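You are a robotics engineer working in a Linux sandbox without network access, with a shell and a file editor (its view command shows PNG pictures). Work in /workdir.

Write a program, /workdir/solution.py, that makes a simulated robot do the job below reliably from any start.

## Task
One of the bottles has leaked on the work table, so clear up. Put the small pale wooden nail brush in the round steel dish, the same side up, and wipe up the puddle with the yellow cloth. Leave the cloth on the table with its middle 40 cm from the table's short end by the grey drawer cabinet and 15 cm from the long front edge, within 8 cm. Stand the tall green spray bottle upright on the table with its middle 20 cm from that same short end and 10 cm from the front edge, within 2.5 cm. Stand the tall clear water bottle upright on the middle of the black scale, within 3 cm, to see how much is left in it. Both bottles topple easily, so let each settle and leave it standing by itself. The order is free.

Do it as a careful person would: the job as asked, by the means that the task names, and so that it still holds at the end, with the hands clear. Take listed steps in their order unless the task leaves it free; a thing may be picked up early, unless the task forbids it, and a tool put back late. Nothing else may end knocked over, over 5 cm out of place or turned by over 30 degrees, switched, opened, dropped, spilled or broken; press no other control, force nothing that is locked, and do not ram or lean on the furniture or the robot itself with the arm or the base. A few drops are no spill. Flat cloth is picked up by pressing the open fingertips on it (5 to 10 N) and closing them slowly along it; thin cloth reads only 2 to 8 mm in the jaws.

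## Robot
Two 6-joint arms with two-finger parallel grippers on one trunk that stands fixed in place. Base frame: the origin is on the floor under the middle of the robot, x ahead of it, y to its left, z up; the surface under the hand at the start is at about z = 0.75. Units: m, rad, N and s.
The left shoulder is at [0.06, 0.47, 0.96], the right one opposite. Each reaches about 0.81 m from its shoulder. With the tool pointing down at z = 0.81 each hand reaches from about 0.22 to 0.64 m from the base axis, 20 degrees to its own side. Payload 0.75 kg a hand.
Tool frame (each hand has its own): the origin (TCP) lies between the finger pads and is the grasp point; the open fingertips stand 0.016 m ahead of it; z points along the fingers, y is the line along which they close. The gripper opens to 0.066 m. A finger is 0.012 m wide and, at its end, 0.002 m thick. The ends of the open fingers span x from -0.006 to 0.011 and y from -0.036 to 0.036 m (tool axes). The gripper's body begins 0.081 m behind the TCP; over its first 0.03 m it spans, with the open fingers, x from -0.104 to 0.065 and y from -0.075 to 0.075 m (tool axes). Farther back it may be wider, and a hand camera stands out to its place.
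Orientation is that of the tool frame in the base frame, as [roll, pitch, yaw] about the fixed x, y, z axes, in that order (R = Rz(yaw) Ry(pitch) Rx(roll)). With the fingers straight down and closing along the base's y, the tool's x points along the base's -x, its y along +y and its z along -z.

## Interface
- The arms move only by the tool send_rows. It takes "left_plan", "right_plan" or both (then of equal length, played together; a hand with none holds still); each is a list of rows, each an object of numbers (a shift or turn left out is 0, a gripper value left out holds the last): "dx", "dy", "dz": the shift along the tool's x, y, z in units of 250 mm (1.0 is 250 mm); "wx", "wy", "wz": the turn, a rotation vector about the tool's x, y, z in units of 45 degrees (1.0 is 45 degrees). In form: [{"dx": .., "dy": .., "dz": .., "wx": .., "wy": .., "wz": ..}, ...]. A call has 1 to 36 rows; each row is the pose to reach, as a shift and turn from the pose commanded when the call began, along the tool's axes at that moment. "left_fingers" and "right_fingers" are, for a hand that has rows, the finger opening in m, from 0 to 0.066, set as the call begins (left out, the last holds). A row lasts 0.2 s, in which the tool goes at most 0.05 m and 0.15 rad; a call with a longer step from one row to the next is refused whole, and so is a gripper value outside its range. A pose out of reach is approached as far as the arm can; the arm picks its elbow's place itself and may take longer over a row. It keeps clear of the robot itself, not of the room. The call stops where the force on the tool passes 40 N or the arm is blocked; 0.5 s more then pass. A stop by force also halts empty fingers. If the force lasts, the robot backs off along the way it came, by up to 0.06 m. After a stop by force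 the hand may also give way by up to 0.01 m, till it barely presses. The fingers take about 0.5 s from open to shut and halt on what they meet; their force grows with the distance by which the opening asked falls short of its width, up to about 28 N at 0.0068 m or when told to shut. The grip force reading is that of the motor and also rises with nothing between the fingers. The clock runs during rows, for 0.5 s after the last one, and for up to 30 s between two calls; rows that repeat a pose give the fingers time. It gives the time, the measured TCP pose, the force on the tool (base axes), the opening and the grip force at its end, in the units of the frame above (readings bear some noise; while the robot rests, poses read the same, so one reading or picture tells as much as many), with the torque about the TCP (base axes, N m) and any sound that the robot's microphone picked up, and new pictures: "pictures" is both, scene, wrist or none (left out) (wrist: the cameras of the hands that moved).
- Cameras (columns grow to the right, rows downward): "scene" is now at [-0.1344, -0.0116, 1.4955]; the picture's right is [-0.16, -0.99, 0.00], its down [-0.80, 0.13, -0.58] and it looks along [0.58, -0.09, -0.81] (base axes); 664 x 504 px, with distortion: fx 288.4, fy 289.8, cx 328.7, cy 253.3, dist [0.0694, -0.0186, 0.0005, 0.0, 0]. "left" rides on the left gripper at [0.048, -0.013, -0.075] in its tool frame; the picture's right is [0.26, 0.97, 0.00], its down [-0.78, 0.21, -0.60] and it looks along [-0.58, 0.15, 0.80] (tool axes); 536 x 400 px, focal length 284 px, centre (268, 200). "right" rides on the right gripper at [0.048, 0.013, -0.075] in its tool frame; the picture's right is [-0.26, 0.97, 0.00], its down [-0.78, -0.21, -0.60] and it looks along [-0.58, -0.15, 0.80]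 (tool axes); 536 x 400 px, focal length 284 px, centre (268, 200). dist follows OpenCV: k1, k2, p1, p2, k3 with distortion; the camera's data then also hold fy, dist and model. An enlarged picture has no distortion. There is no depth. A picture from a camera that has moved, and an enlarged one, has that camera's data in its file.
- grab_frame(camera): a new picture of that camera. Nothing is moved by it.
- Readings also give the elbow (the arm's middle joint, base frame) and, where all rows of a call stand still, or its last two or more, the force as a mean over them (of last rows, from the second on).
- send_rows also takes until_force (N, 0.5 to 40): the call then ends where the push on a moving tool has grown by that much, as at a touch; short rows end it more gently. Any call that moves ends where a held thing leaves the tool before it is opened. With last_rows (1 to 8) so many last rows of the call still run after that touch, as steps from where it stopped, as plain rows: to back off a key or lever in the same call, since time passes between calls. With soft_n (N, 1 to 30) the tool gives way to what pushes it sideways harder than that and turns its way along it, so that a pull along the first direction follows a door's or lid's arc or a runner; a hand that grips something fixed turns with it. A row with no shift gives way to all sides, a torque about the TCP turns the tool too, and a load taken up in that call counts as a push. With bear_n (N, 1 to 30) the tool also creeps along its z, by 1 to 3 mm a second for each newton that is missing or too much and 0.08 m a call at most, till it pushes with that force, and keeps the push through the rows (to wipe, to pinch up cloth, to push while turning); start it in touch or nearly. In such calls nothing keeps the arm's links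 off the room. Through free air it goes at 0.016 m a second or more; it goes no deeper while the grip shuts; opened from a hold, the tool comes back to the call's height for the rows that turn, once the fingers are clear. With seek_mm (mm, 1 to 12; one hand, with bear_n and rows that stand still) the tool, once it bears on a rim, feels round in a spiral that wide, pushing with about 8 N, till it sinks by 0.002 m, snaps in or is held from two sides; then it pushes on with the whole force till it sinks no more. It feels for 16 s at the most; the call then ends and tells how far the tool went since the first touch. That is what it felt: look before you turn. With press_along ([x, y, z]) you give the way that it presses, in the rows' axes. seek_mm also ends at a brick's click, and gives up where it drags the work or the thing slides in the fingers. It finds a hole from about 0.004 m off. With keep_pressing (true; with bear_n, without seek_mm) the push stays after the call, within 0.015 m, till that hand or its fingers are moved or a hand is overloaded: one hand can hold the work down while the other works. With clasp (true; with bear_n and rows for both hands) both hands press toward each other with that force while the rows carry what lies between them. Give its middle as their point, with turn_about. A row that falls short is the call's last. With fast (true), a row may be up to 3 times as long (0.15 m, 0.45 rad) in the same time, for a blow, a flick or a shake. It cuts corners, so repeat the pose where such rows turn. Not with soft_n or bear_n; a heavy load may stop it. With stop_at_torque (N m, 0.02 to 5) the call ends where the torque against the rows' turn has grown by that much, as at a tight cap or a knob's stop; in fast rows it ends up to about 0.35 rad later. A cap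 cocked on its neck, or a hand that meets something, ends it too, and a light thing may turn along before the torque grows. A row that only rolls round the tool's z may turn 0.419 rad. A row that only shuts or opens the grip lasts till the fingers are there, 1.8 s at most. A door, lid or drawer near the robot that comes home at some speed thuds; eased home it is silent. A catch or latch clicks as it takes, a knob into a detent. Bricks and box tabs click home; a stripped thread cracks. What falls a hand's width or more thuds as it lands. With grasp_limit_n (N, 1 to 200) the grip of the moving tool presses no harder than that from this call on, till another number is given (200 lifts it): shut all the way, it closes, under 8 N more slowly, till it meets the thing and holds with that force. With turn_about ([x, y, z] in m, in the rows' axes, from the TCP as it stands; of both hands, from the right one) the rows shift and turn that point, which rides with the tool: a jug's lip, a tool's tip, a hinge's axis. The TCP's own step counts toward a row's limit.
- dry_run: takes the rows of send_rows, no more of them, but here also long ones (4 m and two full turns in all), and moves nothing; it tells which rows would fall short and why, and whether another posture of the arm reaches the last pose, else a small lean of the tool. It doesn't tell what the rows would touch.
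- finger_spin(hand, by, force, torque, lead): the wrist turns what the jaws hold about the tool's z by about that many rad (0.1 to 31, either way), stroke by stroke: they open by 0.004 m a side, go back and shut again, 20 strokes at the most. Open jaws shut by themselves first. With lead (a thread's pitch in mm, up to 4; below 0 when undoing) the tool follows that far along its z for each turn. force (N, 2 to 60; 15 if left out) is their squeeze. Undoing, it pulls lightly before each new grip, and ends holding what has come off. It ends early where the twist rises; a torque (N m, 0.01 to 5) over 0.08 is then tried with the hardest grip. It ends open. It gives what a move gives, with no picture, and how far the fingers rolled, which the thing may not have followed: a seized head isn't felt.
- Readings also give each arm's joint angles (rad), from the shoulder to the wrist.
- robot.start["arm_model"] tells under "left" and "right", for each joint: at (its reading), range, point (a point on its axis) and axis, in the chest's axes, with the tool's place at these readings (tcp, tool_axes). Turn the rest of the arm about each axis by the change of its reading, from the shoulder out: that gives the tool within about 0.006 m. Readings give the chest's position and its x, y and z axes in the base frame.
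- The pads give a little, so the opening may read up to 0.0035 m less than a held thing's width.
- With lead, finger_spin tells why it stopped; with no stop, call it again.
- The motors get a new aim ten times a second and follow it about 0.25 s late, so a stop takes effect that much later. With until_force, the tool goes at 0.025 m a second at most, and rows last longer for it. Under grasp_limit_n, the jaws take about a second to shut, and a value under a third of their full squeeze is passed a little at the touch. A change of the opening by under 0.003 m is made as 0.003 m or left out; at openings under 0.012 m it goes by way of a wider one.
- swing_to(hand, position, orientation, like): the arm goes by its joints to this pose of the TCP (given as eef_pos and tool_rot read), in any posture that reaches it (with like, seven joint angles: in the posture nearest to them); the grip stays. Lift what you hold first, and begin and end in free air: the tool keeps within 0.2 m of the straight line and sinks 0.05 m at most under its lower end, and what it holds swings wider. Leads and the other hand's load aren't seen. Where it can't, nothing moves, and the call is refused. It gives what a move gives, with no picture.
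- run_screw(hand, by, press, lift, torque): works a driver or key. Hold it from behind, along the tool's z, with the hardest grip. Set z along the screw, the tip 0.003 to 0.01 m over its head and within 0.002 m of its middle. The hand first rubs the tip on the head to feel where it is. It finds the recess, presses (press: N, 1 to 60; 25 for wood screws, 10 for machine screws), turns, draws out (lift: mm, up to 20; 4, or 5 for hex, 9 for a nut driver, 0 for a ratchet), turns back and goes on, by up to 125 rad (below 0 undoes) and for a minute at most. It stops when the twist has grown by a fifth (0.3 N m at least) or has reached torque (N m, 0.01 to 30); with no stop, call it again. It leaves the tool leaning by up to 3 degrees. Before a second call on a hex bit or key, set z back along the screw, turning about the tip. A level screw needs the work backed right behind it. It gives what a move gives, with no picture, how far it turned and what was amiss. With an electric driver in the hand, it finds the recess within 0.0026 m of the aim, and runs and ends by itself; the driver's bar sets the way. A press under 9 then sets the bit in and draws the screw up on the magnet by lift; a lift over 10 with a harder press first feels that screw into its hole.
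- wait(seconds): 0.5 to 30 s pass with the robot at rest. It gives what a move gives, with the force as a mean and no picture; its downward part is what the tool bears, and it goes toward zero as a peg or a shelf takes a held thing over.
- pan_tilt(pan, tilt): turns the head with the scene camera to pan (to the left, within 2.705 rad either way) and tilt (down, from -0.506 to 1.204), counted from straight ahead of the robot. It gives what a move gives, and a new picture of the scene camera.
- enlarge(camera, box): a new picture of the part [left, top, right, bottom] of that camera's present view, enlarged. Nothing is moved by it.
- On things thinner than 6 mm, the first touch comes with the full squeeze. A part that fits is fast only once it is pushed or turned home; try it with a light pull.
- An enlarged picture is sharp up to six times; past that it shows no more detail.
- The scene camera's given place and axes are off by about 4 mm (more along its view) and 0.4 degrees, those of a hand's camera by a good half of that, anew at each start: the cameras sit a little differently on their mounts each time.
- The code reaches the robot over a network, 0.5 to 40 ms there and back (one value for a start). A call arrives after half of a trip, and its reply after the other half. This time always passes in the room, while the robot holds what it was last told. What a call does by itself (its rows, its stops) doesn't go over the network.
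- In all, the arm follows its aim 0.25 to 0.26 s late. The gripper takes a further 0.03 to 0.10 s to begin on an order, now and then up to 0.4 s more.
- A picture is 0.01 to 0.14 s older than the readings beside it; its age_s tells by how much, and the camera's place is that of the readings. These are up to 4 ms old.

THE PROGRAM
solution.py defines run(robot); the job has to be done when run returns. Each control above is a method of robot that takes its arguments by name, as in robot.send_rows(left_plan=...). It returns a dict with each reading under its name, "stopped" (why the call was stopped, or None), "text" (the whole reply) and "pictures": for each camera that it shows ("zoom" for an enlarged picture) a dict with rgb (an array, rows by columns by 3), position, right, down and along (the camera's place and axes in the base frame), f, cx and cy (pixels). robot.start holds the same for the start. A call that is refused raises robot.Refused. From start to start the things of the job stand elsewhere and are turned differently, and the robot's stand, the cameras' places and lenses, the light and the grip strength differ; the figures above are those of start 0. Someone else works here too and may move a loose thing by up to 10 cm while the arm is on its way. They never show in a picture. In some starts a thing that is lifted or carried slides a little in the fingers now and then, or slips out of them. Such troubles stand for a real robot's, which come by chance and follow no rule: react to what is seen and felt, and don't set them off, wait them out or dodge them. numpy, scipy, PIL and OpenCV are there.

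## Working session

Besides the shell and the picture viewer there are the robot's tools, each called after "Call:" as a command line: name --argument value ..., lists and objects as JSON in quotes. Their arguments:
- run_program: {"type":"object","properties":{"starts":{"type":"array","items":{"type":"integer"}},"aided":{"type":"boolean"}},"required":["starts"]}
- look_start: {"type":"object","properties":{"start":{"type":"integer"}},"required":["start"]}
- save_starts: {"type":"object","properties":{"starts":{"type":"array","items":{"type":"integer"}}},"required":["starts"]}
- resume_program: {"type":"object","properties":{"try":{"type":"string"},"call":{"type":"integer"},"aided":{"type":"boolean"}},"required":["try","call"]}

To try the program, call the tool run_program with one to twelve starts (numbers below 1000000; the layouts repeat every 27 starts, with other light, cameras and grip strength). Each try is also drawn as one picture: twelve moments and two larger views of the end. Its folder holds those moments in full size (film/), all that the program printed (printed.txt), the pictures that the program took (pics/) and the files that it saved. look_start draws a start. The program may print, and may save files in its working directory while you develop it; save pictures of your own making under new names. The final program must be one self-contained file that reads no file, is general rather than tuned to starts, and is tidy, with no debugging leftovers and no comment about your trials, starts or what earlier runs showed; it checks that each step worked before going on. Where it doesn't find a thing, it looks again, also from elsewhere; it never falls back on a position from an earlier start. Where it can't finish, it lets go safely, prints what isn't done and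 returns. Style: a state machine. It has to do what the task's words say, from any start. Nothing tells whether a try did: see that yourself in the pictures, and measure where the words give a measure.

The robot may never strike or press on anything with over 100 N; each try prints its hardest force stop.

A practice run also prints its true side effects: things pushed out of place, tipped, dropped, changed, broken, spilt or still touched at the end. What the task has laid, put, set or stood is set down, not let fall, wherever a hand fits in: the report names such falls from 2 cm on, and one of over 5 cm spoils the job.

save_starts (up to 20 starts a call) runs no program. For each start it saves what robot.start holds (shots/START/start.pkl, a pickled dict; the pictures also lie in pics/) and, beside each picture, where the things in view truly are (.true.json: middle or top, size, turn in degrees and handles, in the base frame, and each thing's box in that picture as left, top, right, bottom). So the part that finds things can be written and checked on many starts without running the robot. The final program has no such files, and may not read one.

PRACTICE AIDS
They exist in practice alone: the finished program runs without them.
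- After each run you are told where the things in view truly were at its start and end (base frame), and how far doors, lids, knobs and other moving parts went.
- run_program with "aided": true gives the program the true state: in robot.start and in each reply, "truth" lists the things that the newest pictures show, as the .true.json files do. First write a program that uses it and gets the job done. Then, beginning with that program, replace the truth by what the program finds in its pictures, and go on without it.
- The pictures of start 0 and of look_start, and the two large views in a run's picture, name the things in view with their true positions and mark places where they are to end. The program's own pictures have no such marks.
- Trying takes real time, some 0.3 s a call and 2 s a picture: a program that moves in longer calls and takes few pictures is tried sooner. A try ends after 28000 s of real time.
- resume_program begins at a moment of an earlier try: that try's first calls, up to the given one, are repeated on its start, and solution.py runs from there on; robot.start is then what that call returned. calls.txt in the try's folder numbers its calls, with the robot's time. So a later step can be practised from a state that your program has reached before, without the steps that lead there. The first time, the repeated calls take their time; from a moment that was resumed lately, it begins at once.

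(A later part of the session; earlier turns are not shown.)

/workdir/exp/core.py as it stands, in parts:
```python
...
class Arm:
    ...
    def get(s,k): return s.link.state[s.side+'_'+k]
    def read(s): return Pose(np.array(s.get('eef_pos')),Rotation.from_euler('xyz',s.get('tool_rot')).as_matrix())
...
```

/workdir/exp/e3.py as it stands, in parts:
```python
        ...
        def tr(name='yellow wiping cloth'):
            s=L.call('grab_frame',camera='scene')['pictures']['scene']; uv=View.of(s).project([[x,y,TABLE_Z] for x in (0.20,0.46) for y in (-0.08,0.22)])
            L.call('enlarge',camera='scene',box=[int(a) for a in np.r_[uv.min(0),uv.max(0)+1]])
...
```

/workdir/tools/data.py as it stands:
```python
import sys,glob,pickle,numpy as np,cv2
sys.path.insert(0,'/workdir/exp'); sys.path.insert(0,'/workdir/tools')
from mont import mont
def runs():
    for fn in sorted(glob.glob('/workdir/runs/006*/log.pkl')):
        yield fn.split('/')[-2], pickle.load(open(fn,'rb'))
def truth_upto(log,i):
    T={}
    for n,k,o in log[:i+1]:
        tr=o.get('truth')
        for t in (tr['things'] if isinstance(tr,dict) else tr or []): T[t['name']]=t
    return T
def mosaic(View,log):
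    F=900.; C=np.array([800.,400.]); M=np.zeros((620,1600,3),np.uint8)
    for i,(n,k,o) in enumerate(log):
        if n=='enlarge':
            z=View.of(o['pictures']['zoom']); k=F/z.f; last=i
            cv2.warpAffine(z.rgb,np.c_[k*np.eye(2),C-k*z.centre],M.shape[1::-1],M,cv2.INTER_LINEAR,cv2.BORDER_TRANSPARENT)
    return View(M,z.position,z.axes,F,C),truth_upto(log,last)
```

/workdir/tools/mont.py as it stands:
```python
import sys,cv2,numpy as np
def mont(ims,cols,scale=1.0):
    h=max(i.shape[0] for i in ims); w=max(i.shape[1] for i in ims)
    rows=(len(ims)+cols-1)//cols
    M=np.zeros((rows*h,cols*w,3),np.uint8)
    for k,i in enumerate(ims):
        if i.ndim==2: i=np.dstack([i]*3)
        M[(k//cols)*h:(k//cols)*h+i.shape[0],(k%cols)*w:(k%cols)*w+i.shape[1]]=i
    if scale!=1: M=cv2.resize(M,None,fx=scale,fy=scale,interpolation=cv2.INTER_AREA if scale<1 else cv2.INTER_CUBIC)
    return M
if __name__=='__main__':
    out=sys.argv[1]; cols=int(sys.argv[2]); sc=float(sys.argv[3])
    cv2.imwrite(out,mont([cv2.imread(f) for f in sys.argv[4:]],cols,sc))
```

View /workdir/v/a.png

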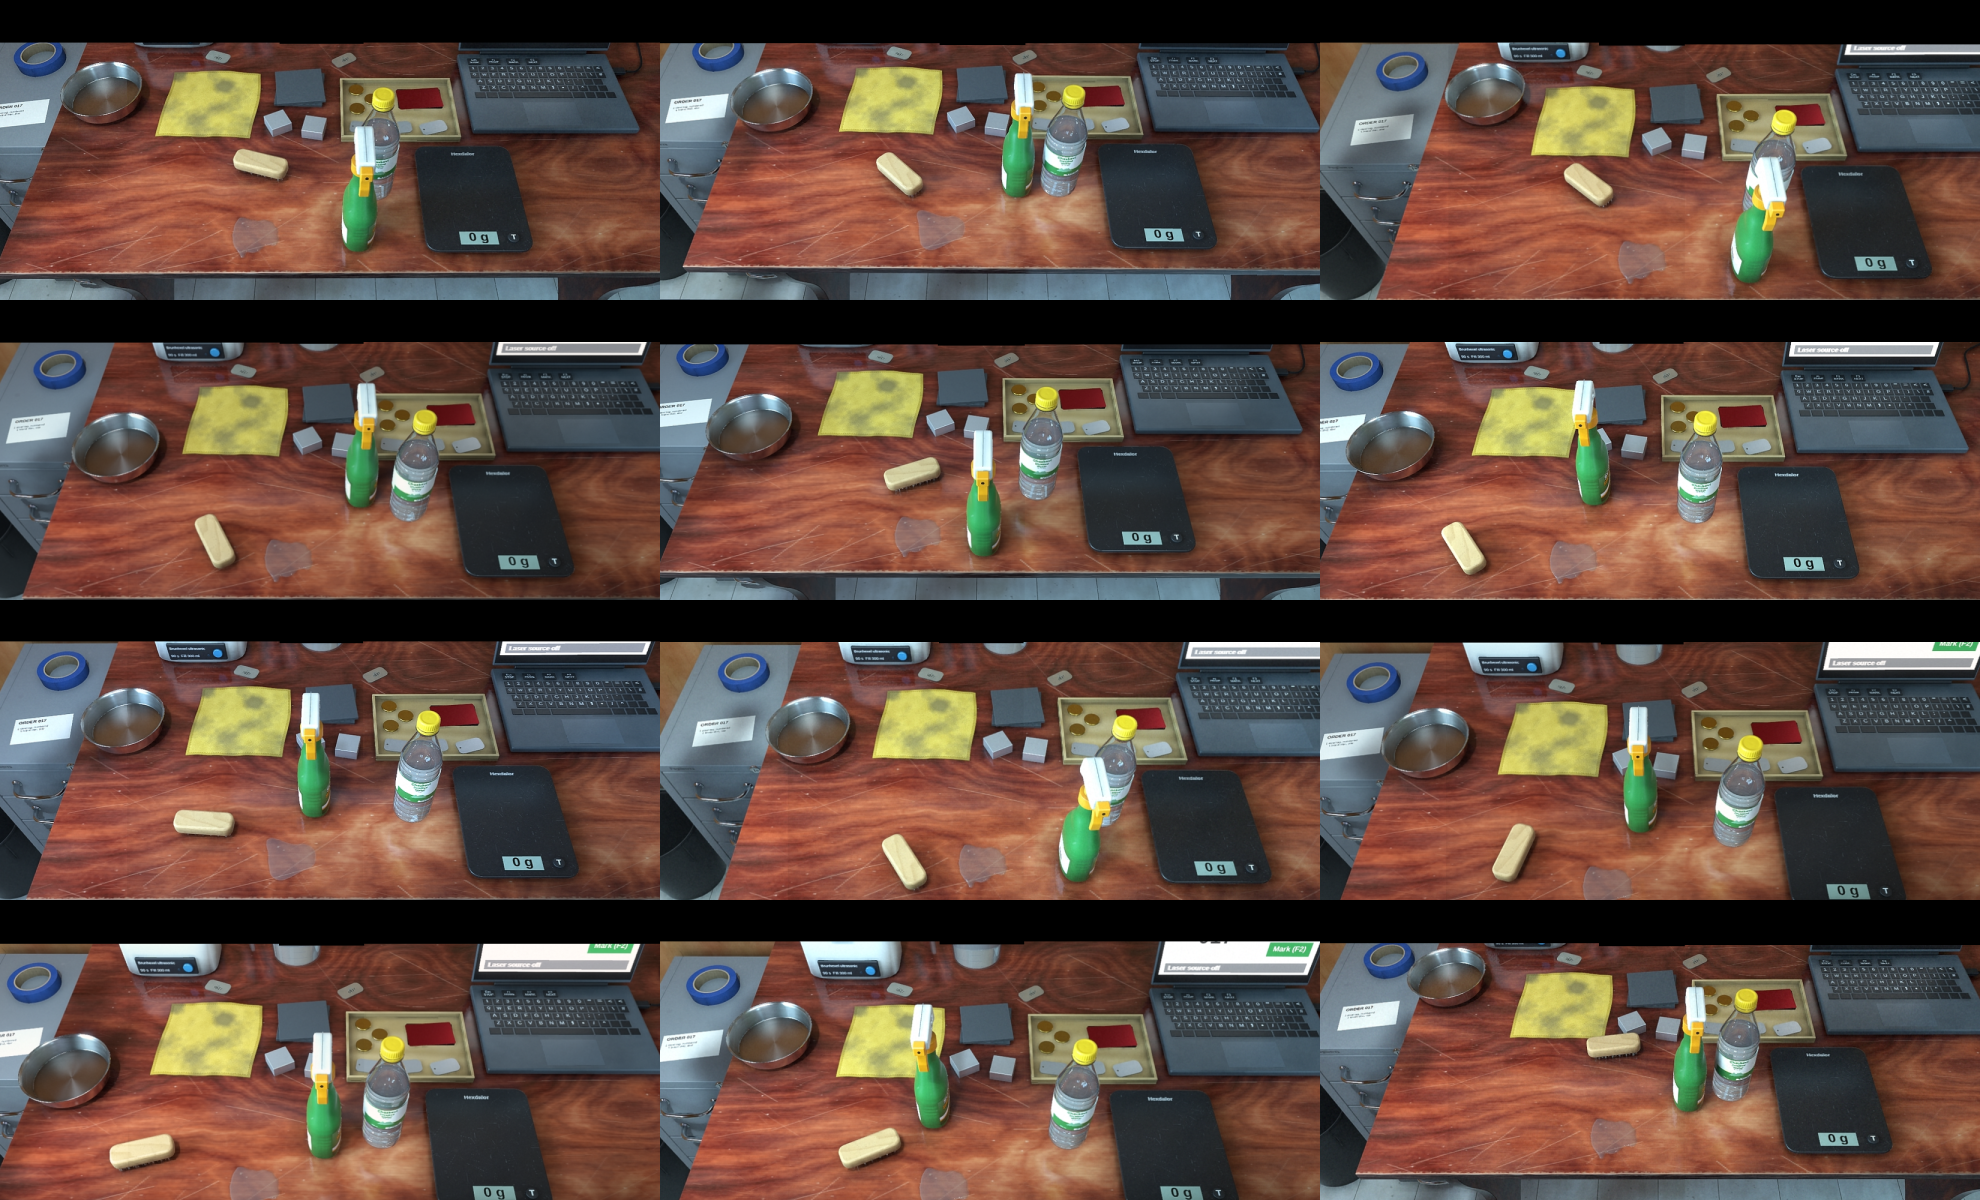

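```bash
cd /workdir; cat > src/1_geometry.py <<'E'
"""Clears up after a leaked bottle.

The water bottle goes on the scale, the brush in the dish and the spray bottle to its place by
the table's corner; then the puddle is wiped up and the cloth is laid down.

All places are in the base frame as the head camera sees it. The arms' readings are too rough for
that frame, so each hand finds its own pose by matching the grain of the table top.
"""
from dataclasses import dataclass, replace
from functools import cached_property
from itertools import islice, product

import cv2
import numpy as np
from scipy.optimize import least_squares, minimize
from scipy.spatial.transform import Rotation

TABLE_Z = 0.75
UP = np.array([0.0, 0.0, 1.0])


# ------------------------------------------------------------------------------------ geometry

def turn(vector):
    return Rotation.from_rotvec(vector).as_matrix()


def turn_vector(matrix):
    return Rotation.from_matrix(matrix).as_rotvec()


def about_z(angle):
    c, s = np.cos(angle), np.sin(angle)
    return np.array([[c, -s, 0.0], [s, c, 0.0], [0.0, 0.0, 1.0]])


def direction(angle):
    return np.array([np.cos(angle), np.sin(angle), 0.0])


def bearing(vector):
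    return np.arctan2(vector[1], vector[0])


def wrapped(angle):
    return (angle + np.pi) % (2 * np.pi) - np.pi


def apart(a, b):
    """The level distance between points."""
    return np.linalg.norm(np.asarray(a)[..., :2] - np.asarray(b)[..., :2], axis=-1)


def at_height(point, z):
    return np.array([point[0], point[1], z])


@dataclass(frozen=True)
class Pose:
    p: np.ndarray
    R: np.ndarray

    @staticmethod
    def of_tool(point, heading, lean=0.0):
        """Fingers down, the hand's camera facing `heading`, the fingers tipped that way by `lean`."""
        return Pose(np.asarray(point, float),
                    about_z(heading) @ turn([0.0, -lean, 0.0]) @ np.diag([-1.0, 1.0, -1.0]))

    @property
    def heading(self):
        return wrapped(bearing(self.R[:, 1]) - np.pi / 2)

    def raised(self, height):
        return Pose(self.p + height * UP, self.R)

    def toward(self, other, part):
        return Pose(self.p + part * (other.p - self.p),
                    self.R @ turn(part * turn_vector(self.R.T @ other.R)))

    def steps_to(self, other, length, angle):
        return int(np.ceil(max(np.linalg.norm(other.p - self.p) / length,
                               np.linalg.norm(turn_vector(self.R.T @ other.R)) / angle, 1)))


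def in_steps(path, length, angle):
    """The poses along a path, the first left out, at most `length` and `angle` apart."""
    poses = []
    for a, b in zip(path, path[1:]):
        count = a.steps_to(b, length, angle)
        poses += [a.toward(b, (i + 1) / count) for i in range(count)]
    return poses


def box(x0, x1, half_width, z0, z1):
    return np.array(list(product((x0, x1), (-half_width, half_width), (z0, z1))))


def rings(*levels, x=0.0):
    """Points on level ellipses, each given as (height, half length, half width)."""
    angles = np.arange(20) * np.pi / 10
    return np.array([[x + a * np.cos(t), b * np.sin(t), z] for z, a, b in levels for t in angles])


def slab(half_length, half_width, radius, z0, z1):
    """Points on a block with rounded upright edges."""
    centres = np.array([half_length - radius, half_width - radius, 0.0])
    return np.array([np.sign(direction(t)) * centres + radius * direction(t) + z * UP
                     for t in (np.arange(16) + 0.5) * np.pi / 8 for z in (z0, z1)])


# -------------------------------------------------------------------------------------- things

@dataclass(frozen=True, eq=False)
class Kind:
    """A thing's shape, about the middle of its foot and with its length along x."""
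    name: str
    parts: tuple                # (colour, points of a convex part): what is seen of it
    bulk: np.ndarray            # points that fill it out: what a hand must keep clear of
    radius: float
    height: float
    symmetry: int = 1           # how many turns look alike; 0 if it is round
    grip: tuple = None          # the point that it is held by
    grip_width: float = 0.0
    opening: float = 0.066
    lift: float = 0.03


WATER = Kind(
    'water bottle',
    parts=(('yellow', rings((0.199, 0.016, 0.016), (0.2155, 0.016, 0.016))),),
    bulk=rings(*[(z, 0.032, 0.032) for z in np.arange(0.0, 0.16, 0.025)],
               (0.175, 0.024, 0.024), (0.195, 0.016, 0.016), (0.216, 0.016, 0.016)),
    radius=0.033, height=0.216, symmetry=0, grip=(0.0, 0.0, 0.206), grip_width=0.029, lift=0.03)
SPRAY = Kind(
    'spray bottle',
    parts=(('green', rings((0.003, 0.037, 0.025), (0.09, 0.039, 0.026), (0.14, 0.015, 0.014),
                           (0.16, 0.013, 0.013), x=0.009)),
           ('orange', rings((0.16, 0.016, 0.016), (0.181, 0.016, 0.016), x=0.009)),
           ('orange', box(-0.05, -0.036, 0.008, 0.207, 0.224)),
           ('orange', box(-0.036, -0.027, 0.006, 0.16, 0.198)),
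           ('white', np.vstack([box(-0.036, 0.025, 0.012, 0.196, 0.225),
                                box(0.025, 0.048, 0.011, 0.185, 0.205)]))),
    bulk=np.vstack([rings(*[(z, 0.039, 0.026) for z in np.arange(0.0, 0.13, 0.025)], x=0.009),
                    rings(*[(z, 0.05, 0.017) for z in (0.155, 0.18, 0.2, 0.225)])]),
    radius=0.05, height=0.225, grip=(0.009, 0.0, 0.208), grip_width=0.024, lift=0.025)
BRUSH = Kind(
    'brush',
    parts=(('pale', slab(0.0475, 0.018, 0.011, 0.015, 0.0335)),),
    bulk=np.vstack([slab(half, 0.018, 0.005, 0.0, 0.034) for half in (0.0475, 0.025, 0.005)]),
    radius=0.05, height=0.034, symmetry=2, grip=(0.0, 0.0, 0.025), grip_width=0.035,
    opening=0.056, lift=0.065)
SCALE = Kind(
    'scale',
    parts=(('black', slab(0.11, 0.085, 0.015, 0.002, 0.018)),),
    bulk=np.vstack([slab(0.11 * k, 0.085 * k, 0.01, 0.0, 0.018) for k in (1.0, 0.6)]),
    radius=0.14, height=0.018, symmetry=2)
DISH = Kind(
    'dish',
    parts=(('steel', rings((0.0, 0.065, 0.065), (0.042, 0.075, 0.075))),),
    bulk=rings((0.0, 0.065, 0.065), (0.042, 0.075, 0.075)),
    radius=0.075, height=0.042, symmetry=0)
DISH_FLOOR = 0.014
PAN_OFFSET = 0.011              # from the scale's middle toward its pan's, away from the display


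@dataclass(frozen=True)
class Thing:
    kind: Kind
    foot: np.ndarray
    yaw: float = 0.0

    def placed(self, points):
        return self.foot + np.asarray(points) @ about_z(self.yaw).T

    def own(self, point):
        return (point - self.foot) @ about_z(self.yaw)


@dataclass(frozen=True)
class Patch:
    """Something flat on the table: the cloth or liquid."""
    points: np.ndarray

    @property
    def middle(self):
        return self.points.mean(axis=0)


E
cat > src/2_vision.py <<'E'
# -------------------------------------------------------------------------------------- vision

# hue in degrees, saturation and value, each from and to
COLOURS = {
    'yellow': ((49, 68), (145, 255), (90, 255)),
    'orange': ((28, 49), (140, 255), (125, 255)),
    'green': ((115, 170), (90, 255), (30, 255)),
    'white': ((-30, 330), (0, 65), (150, 255)),
    'pale': ((32, 66), (25, 112), (135, 255)),
    'cloth': ((50, 75), (85, 185), (70, 255)),
    'black': ((150, 270), (0, 130), (1, 68)),
    'wood': ((-20, 30), (50, 255), (35, 255)),
}


class Grid:
    """A level raster over the table: rows run toward the robot, columns to its right."""

    def __init__(self, near, far, right, left, cell):
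        self.far, self.left, self.cell = far, left, cell
        self.shape = (round((far - near) / cell), round((left - right) / cell))

    def points(self, rows, columns, z=TABLE_Z):
        x, y = self.far - self.cell * np.asarray(rows), self.left - self.cell * np.asarray(columns)
        return np.stack([x, y, np.full_like(x, z)], axis=-1)

    def plane(self, z=TABLE_Z):
        return self.points(*np.indices(self.shape), z)


FINE = Grid(0.12, 0.82, -0.56, 0.60, 0.001)
COARSE = Grid(0.12, 0.82, -0.56, 0.60, 0.002)


class View:
    """A picture without distortion, and where it was taken from."""

    def __init__(self, rgb, position, axes, focal, centre):
        self.rgb, self.position, self.axes, self.focal, self.centre = rgb, position, axes, focal, centre
        self.masks = {}

    @staticmethod
    def of(picture):
        return View(picture['rgb'], np.array(picture['position']),
                    np.array([picture['right'], picture['down'], picture['along']]),
                    picture['f'], np.array([picture['cx'], picture['cy']]) - 0.5)

    @staticmethod
    def joined(tiles, focal=900.0, size=(1700, 700)):
        """One view out of enlarged parts of the same camera's view."""
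        centre = np.array([size[0] / 2, size[1] * 0.68])
        rgb = np.zeros((size[1], size[0], 3), np.uint8)
        for tile in tiles:
            scale = focal / tile.focal
            cv2.warpAffine(tile.rgb, np.c_[scale * np.eye(2), centre - scale * tile.centre], size,
                           rgb, cv2.INTER_LINEAR, cv2.BORDER_TRANSPARENT)
        return View(rgb, tiles[0].position, tiles[0].axes, focal, centre)

    def moved(self, rotation, shift):
        return View(self.rgb, self.position + shift, self.axes @ rotation.T, self.focal, self.centre)

    def project(self, points):
        q = (np.asarray(points) - self.position) @ self.axes.T
        return self.centre + self.focal * q[..., :2] / np.maximum(q[..., 2:], 0.01)

    def on_plane(self, pixels, z):
        flat = (np.asarray(pixels, float) - self.centre) / self.focal
        rays = flat @ self.axes[:2] + self.axes[2]
        return self.position + rays * (z - self.position[2]) / np.minimum(rays[..., 2:], -0.01)

    def sample(self, image, points):
        return cv2.remap(image, self.project(points).astype(np.float32), None, cv2.INTER_LINEAR)

    @cached_property
    def hsv(self):
        hsv = cv2.cvtColor(cv2.GaussianBlur(self.rgb, (0, 0), 0.7), cv2.COLOR_RGB2HSV_FULL).astype(np.float32)
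        hsv[..., 0] = (hsv[..., 0] * 360 / 256 + 30) % 360 - 30
        return hsv

    def mask(self, colour):
        if colour not in self.masks:
            low, high = np.array(COLOURS[colour], np.float32).T
            self.masks[colour] = cv2.inRange(self.hsv, low.copy(), high.copy()) // 255
        return self.masks[colour]

    @cached_property
    def grain(self):
        """Landmarks on the table top: their places and their descriptors."""
        plane = FINE.plane()
        grey = cv2.cvtColor(self.sample(self.rgb, plane), cv2.COLOR_RGB2GRAY)
        seen = cv2.erode(np.uint8(grey > 0), np.ones((9, 9)))
        grey = cv2.createCLAHE(2.0, (12, 12)).apply(grey)
        marks, descriptors = cv2.SIFT_create(contrastThreshold=0.01).detectAndCompute(grey, seen)
        columns, rows = np.array([mark.pt for mark in marks]).reshape(-1, 2).T
        return FINE.points(rows, columns), descriptors


def disc(size):
    return cv2.getStructuringElement(cv2.MORPH_ELLIPSE, (size, size))


def blobs(mask, thinnest):
    """The pixels (column, row) of each connected part of a mask, the largest first."""
    _, labels, stats, _ = cv2.connectedComponentsWithStats(
        cv2.morphologyEx(mask, cv2.MORPH_OPEN, disc(thinnest)))
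    for label in 1 + np.argsort(-stats[1:, cv2.CC_STAT_AREA]):
        yield np.argwhere(labels == label)[:, ::-1]


def outline(view, points):
    """The hull of some points in a view, in sixteenths of a pixel."""
    return cv2.convexHull(np.int32(16 * np.clip(view.project(points), -3000, 5000)))[:, 0]


def likeness(view, thing):
    """How well a thing's parts, drawn into the view, overlap the colours there: 0 to 1."""
    parts = sorted(((colour, thing.placed(points)) for colour, points in thing.kind.parts),
                   key=lambda part: -np.linalg.norm(part[1].mean(axis=0) - view.position))
    outlines = [outline(view, points) for _, points in parts]
    scores = []
    for colour in {colour for colour, _ in parts}:
        own = np.vstack([o for o, (c, _) in zip(outlines, parts) if c == colour]) // 16
        low = np.clip(own.min(axis=0) - 12, 0, view.rgb.shape[1::-1])
        high = np.clip(own.max(axis=0) + 12, 0, view.rgb.shape[1::-1])
        if (high - low).min() < 16:
            continue
        drawn = np.zeros((high - low)[::-1], np.uint8)
        for hull, (c, _) in zip(outlines, parts):
            cv2.fillConvexPoly(drawn, np.int32(hull - 16 * low), int(c == colour), cv2.LINE_8, 4)
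        seen = view.mask(colour)[low[1]:high[1], low[0]:high[0]]
        scores.append((np.count_nonzero(drawn & seen) / max(np.count_nonzero(drawn | seen), 1),
                       np.sqrt(np.count_nonzero(drawn))))
    return sum(score * weight for score, weight in scores) / max(sum(w for _, w in scores), 1)


def fitted(view, guess):
    """The likeness and the thing, shifted and turned from a guess till it fits the view best."""
    steps = np.diag([0.008, 0.008, 0.15])[:3 if guess.kind.symmetry else 2]

    def varied(x):
        dx, dy, spin = x @ steps
        return Thing(guess.kind, guess.foot + [dx, dy, 0.0], guess.yaw + spin)

    x = np.zeros(len(steps))
    for size in (1.0, -0.4):
        simplex = x + size * np.vstack([0 * x, np.eye(len(x))])
        best = minimize(lambda v: -likeness(view, varied(v)), x, method='Nelder-Mead',
                        options={'initial_simplex': simplex, 'xatol': 0.03, 'fatol': 1.0})
        x = best.x
    return -best.fun, varied(x)


def find_thing(view, kind, floor=TABLE_Z, least=0.6):
    """The best fit of a kind of thing to the blobs of its first colour, or None."""
    colour, points = kind.parts[0]
    middle = (points.min(axis=0) + points.max(axis=0)) / 2
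    yaws = np.arange(0.0, 2 * np.pi / kind.symmetry, np.pi / 8) if kind.symmetry else [0.0]
    guesses = []
    for pixels in islice(blobs(view.mask(colour), 7), 10):
        spot = at_height(view.on_plane(pixels.mean(axis=0), floor + middle[2]), floor)
        guesses += [Thing(kind, spot - about_z(yaw) @ at_height(middle, 0.0), yaw) for yaw in yaws]
    guesses.sort(key=lambda guess: -likeness(view, guess))
    score, thing = max((fitted(view, guess) for guess in guesses[:4]),
                       key=lambda fit: fit[0], default=(0.0, None))
    return thing if score >= least else None


def find_dish(view, least=0.45):
    """The dish, by the circle of its rim, or None."""
    top = view.sample(view.rgb, COARSE.plane(TABLE_Z + DISH.height))
    top = cv2.GaussianBlur(top.astype(np.float32), (0, 0), 0.8)
    slope = cv2.Sobel(top, -1, 1, 0) + 1j * cv2.Sobel(top, -1, 0, 1)
    edges = (slope ** 2).sum(axis=2) / ((np.abs(slope) ** 2).sum(axis=2) + 70.0 ** 2)
    radius = DISH.radius / COARSE.cell
    span = np.arange(-round(radius) - 4, round(radius) + 5)
    offsets = span[None, :] + 1j * span[:, None]
    ring = np.exp(-0.5 * (np.abs(offsets) - radius) ** 2)
    ring = ring / ring.sum() * np.exp(2j * np.angle(offsets))
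    score = sum(cv2.filter2D(np.float32(part(edges)), -1, np.float32(part(ring)),
                             borderType=cv2.BORDER_CONSTANT) for part in (np.real, np.imag))
    row, column = np.unravel_index(score.argmax(), score.shape)
    find_dish.score = score.max()
    return Thing(DISH, COARSE.points(row, column)) if score.max() >= least else None


def find_cloth(view):
    """The largest patch of the cloth's colour, or None."""
    top = view.sample(view.mask('cloth'), COARSE.plane(TABLE_Z + 0.005))
    pixels = next(blobs(cv2.morphologyEx(top, cv2.MORPH_CLOSE, disc(3)), 7), np.zeros((0, 2)))
    if len(pixels) * COARSE.cell ** 2 < 0.003:
        return None
    return Patch(COARSE.points(pixels[:, 1], pixels[:, 0]))


def find_edge(view, inside, outward, length):
    """Where the wood ends, going from a point on the table in about the direction `outward`.

    Returns a point on the edge and the direction square to it, or None."""
    reach = np.arange(0.0, 0.4, 0.001)
    along = np.linspace(-length / 2, length / 2, 120)
    wood = view.mask('wood').astype(np.float32)
    best = (0.3, None)
    for angle in outward + np.radians(np.arange(-10.0, 10.1, 0.25)):
        points = (inside + reach[:, None, None] * direction(angle)
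                  + along[None, :, None] * direction(angle + np.pi / 2))
        share = view.sample(wood, points).mean(axis=1)
        drop = np.convolve(share, np.r_[-np.ones(4), np.ones(4)] / 4, 'valid')
        if drop.max() > best[0]:
            best = (drop.max(), (inside + (reach[drop.argmax()] + 0.0035) * direction(angle), angle))
    find_edge.score = best[0]
    return best[1]


def locate_camera(view, chart):
    """The turn and shift that bring a hand camera's view onto the head camera's, or None."""
    (seen, descriptors), (known, known_descriptors) = view.grain, chart.grain
    if len(seen) < 20:
        return None
    pairs = np.array([(a.queryIdx, a.trainIdx)
                      for a, b in cv2.BFMatcher().knnMatch(descriptors, known_descriptors, k=2)
                      if a.distance < 0.85 * b.distance], int).reshape(-1, 2)
    pairs = pairs[apart(seen[pairs[:, 0]], known[pairs[:, 1]]) < 0.08]
    if len(pairs) < 25:
        return None
    pixels, points = view.project(seen[pairs[:, 0]]), known[pairs[:, 1]]
    _, agree = cv2.findHomography(points[:, :2].copy(), pixels, cv2.RANSAC, 2.0)
    if agree is None or agree.sum() < 25:
        return None
    pixels, points = pixels[agree[:, 0] > 0], points[agree[:, 0] > 0]

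    def misfit(x):
        return np.r_[(view.moved(turn(x[:3]), x[3:]).project(points) - pixels).ravel(),
                     x[:3] / 0.08, x[3:] / 0.015]

    x = least_squares(misfit, np.zeros(6), loss='soft_l1', f_scale=0.5).x
    if np.linalg.norm(x[:3]) > 0.17 or np.linalg.norm(x[3:]) > 0.03:
        return None
    locate_camera.n = len(points)
    return turn(x[:3]), x[3:]


E
cat > tools/t_scene.py <<'E'
from data import *
import time
exec(open('src/1_geometry.py').read()+open('src/2_vision.py').read())
np.set_printoptions(precision=1,suppress=True,linewidth=200)
def draw(im,v,t,col=(255,0,255)):
    for c,p in t.kind.parts: cv2.polylines(im,[outline(v,t.placed(p))],True,col,1,cv2.LINE_AA,4)
NAMES={WATER:'water bottle',SPRAY:'surface cleaner',BRUSH:'soot brush',SCALE:'kitchen scale',DISH:'dish'}
def chart_of(log):
    idx=[i for i,e in enumerate(log) if e[0]=='enlarge']
    return View.joined([View.of(log[i][2]['pictures']['zoom']) for i in idx]),truth_upto(log,idx[-1])
if __name__=='__main__':
  ims=[]
  for name,log in runs():
    v,T=chart_of(log); im=v.rgb[...,::-1].copy(); s=name[9:]; t0=time.time()
    for k,n in NAMES.items():
        t=find_dish(v,0) if k is DISH else find_thing(v,k,least=0); tr=T[n]; c=np.array(tr.get('centre',tr.get('top')))
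        q=find_dish.score if k is DISH else likeness(v,t)
        s+=' |%s %.2f %s'%(n[:3],q,(t.foot-c)[:2]*1e3)
        if k in(SPRAY,BRUSH): s+=' %.0f'%((np.degrees(t.yaw)-tr['yaw']+180/k.symmetry)%(360/k.symmetry)-180/k.symmetry)
        draw(im,v,t)
    c=find_cloth(v); s+=' |cl %s'%((c.middle-T['yellow wiping cloth']['centre'])[:2]*1e3)
    d=np.array(T['water bottle']['centre'][:2])-[0.39,-0.18]
    e=find_edge(v,np.array([0.45,0.25,0.75]),np.pi/2,0.4); s+=' |end %.2f %.1f %.1f'%(find_edge.score,(e[0][1]-0.42-d[1])*1e3,np.degrees(e[1])-90)
    print(s,'%.1fs'%(time.time()-t0)); ims.append(im[150:620,350:1300])
  cv2.imwrite('v/a.png',mont(ims[:6],2,1))
E
python tools/t_scene.py
```

```text
109 |wat 0.91 [-5.4  4.7] |sur 0.77 [-5.3  3.6] 1 |soo 0.85 [-3.7  5.3] -4 |kit 0.87 [4.5 4.3] |dis 0.61 [-6.  4.] |cl [-8.8  2.8] |end 0.82 3.5 -0.2 0.5s
110 |wat 0.87 [ 2.7 10.8] |sur 0.75 [ 4.1 11.4] 0 |soo 0.83 [ 7.8 13.4] -3 |kit 0.86 [12.9 13.1] |dis 0.60 [11. 16.] |cl [ 4.5 12.2] |end 0.68 14.5 0.0 0.5s
111 |wat 0.82 [ 0.8 -4.1] |sur 0.74 [ 1.2 -5.9] -1 |soo 0.87 [ 2.2 -3.6] -1 |kit 0.84 [ 9.7 -9.2] |dis 0.66 [-2. -6.] |cl [-3.3 -7. ] |end 0.87 -6.5 -0.2 0.5s
112 |wat 0.87 [-1.3 -0. ] |sur 0.80 [-1.3 -1. ] 0 |soo 0.86 [5.8 0.1] -2 |kit 0.85 [ 9.2 -2.5] |dis 0.64 [-1. -5.] |cl [-4.3 -5. ] |end 0.69 -4.5 -0.2 0.5s
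113 |wat 0.88 [-1.6 -0.5] |sur 0.75 [-2.8 -0.4] 1 |soo 0.80 [3.8 2.6] 8 |kit 0.86 [ 7.1 -1.7] |dis 0.67 [1. 2.] |cl [-4.  -1.3] |end 0.58 1.5 -0.2 0.5s
114 |wat 0.84 [-1.2  4.6] |sur 0.77 [-1.2  3.8] 2 |soo 0.84 [3.7 5. ] -1 |kit 0.86 [8.5 3.2] |dis 0.67 [-1.  2.] |cl [-6.8  3.6] |end 0.59 0.5 -0.5 0.5s
115 |wat 0.76 [-1.2 -6.2] |sur 0.77 [-4.7 -6.8] 0 |soo 0.83 [-0.7 -6.6] 4 |kit 0.87 [ 7. -9.] |dis 0.64 [ -4. -12.] |cl [ -7.3 -11.7] |end 0.65 -12.5 -0.2 0.5s
116 |wat 0.69 [-11.1  -2. ] |sur 0.69 [-10.8  -4.1] -2 |soo 0.86 [-4.7 -4.8] -1 |kit 0.85 [-1.6 -4.7] |dis 0.66 [-12. -10.] |cl [-15.   -9.6] |end 0.63 -11.5 -0.5 0.5s
125 |wat 0.86 [ 2.7 -3. ] |sur 0.76 [ 1.3 -2.9] 0 |soo 0.79 [ 6.5 -1.1] 2 |kit 0.82 [-41.3  -3.8] |dis 0.62 [ 6. -3.] |cl [ 1.8 -5.3] |end 0.63 -3.5 -0.2 0.5s
127 |wat 0.89 [ 2.2 -0.9] |sur 0.76 [ 2.6 -0.9] 0 |soo 0.83 [6.4 1. ] 0 |kit 0.85 [-39.7  -3.1] |dis 0.71 [ 6. -3.] |cl [ 1.2 -4.8] |end 0.58 -2.5 -0.5 0.5s
130 |wat 0.81 [-4.7  6. ] |sur 0.74 [-3.9  1.2] 1 |soo 0.79 [2.3 2.8] 5 |kit 0.84 [-39.1   9.2] |dis 0.64 [-4. -4.] |cl [-11.7  24.3] |end 0.60 -3.5 -0.5 0.5s
132 |wat 0.90 [-5.1 -6.3] |sur 0.76 [-5.1 -6.2] -0 |soo 0.82 [-5.1 -6.8] -5 |kit 0.86 [ 5.  -8.5] |dis 0.63 [ -8. -12.] |cl [ -9.6 -10.3] |end 0.82 -10.5 -0.2 0.5s
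```

View /workdir/v/a.png

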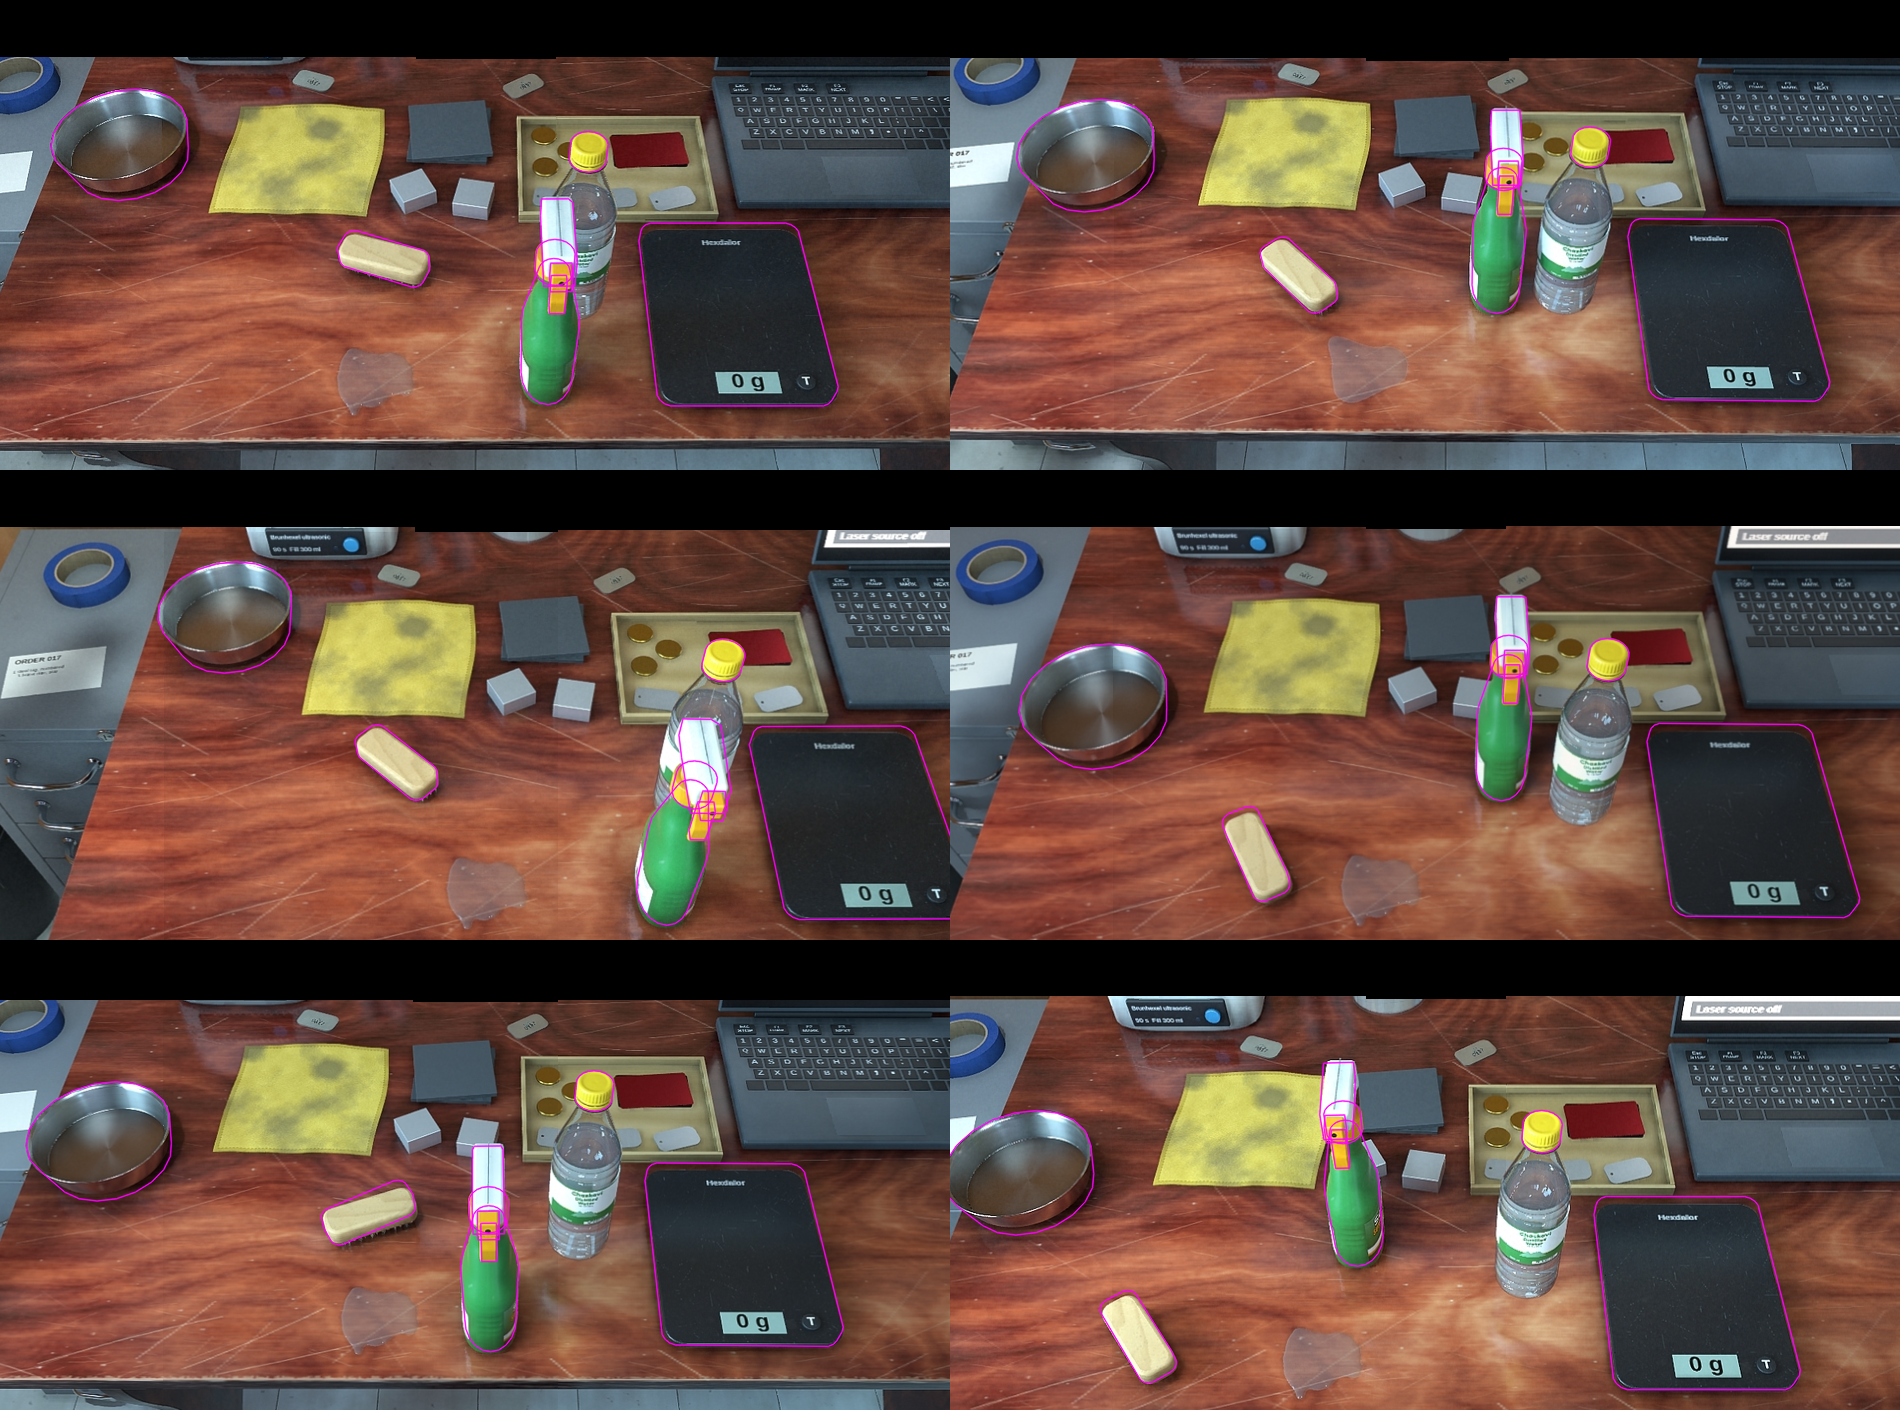

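```bash
cd /workdir; cat > tools/t_dims.py <<'E'
from t_scene import *
ims=[]
for name,log in list(runs()):
    v,T=chart_of(log)
    w=find_thing(v,WATER); off=w.foot-at_height(T['water bottle']['centre'],0.75)
    def ext(c,z,half,colour,yaw=0):
        a=np.arange(-half,half,0.0005); X,Y=np.meshgrid(-a,-a,indexing='ij'); Pn=np.stack([X,Y,0*X],-1)@about_z(yaw).T+at_height(c,z)
        m=v.sample(v.mask(colour),Pn); px=next(blobs(cv2.morphologyEx(m,cv2.MORPH_CLOSE,disc(5)),9))
        q=half-px*0.0005; return np.r_[np.percentile(q[:,1],[0.3,99.7]),np.percentile(q[:,0],[0.3,99.7])]*1e3, v.sample(v.rgb,Pn)[...,::-1]
    e,im=ext(T['kitchen scale']['centre']+off,0.768,0.13,'black'); b=T['soot brush']; e2,im2=ext(b['centre']+off,0.780,0.07,'pale',np.radians(b['yaw']))
    print(name[9:],e,e2,b['yaw'], T['kitchen scale']['size'])
    im[:280,:280]=im2; ims.append(im)
cv2.imwrite('v/a.png',mont(ims[4:],4,0.9))
E
python tools/t_dims.py
```

```text
109 [-108.5  108.5  -82.    83.5] [-46.   47.  -19.5  26. ] 73.0 [0.17, 0.22, 0.018]
110 [-108.5  109.   -78.    87. ] [-44.5  52.5 -19.5  21. ] 45.0 [0.17, 0.22, 0.018]
111 [-109.   108.5  -84.    82.5] [-48.   47.  -18.5  23. ] 48.0 [0.17, 0.22, 0.018]
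112 [-107.   108.   -81.    83.5] [-48.   46.5 -15.   20.5] -151.0 [0.17, 0.22, 0.018]
113 [-110.   106.5  -82.    84. ] [-46.   48.  -20.5  23.5] 112.0 [0.17, 0.22, 0.018]
114 [-108.   107.   -82.5   83.5] [-48.   48.5 -15.5  19.5] -143.0 [0.17, 0.22, 0.018]
115 [-109.5  107.   -82.5   84. ] [-48.5  43.5 -18.5  24.5] 86.0 [0.17, 0.22, 0.018]
116 [-108.   107.5  -82.5   82.5] [-46.5  47.5 -23.   13.5] 33.0 [0.17, 0.22, 0.018]
125 [-129.5  108.  -125.5  126. ] [-48.   50.  -18.5  17. ] 165.0 [0.17, 0.22, 0.018]
127 [-129.   108.  -125.5  107. ] [-46.   47.  -22.5  20. ] -74.0 [0.17, 0.22, 0.018]
130 [-129.   107.5 -126.   104.5] [-52.5  39.5 -20.   19.5] 116.0 [0.17, 0.22, 0.018]
132 [-108.5  107.5  -83.    83. ] [-47.  45. -20.  28.] 99.0 [0.17, 0.22, 0.018]
```

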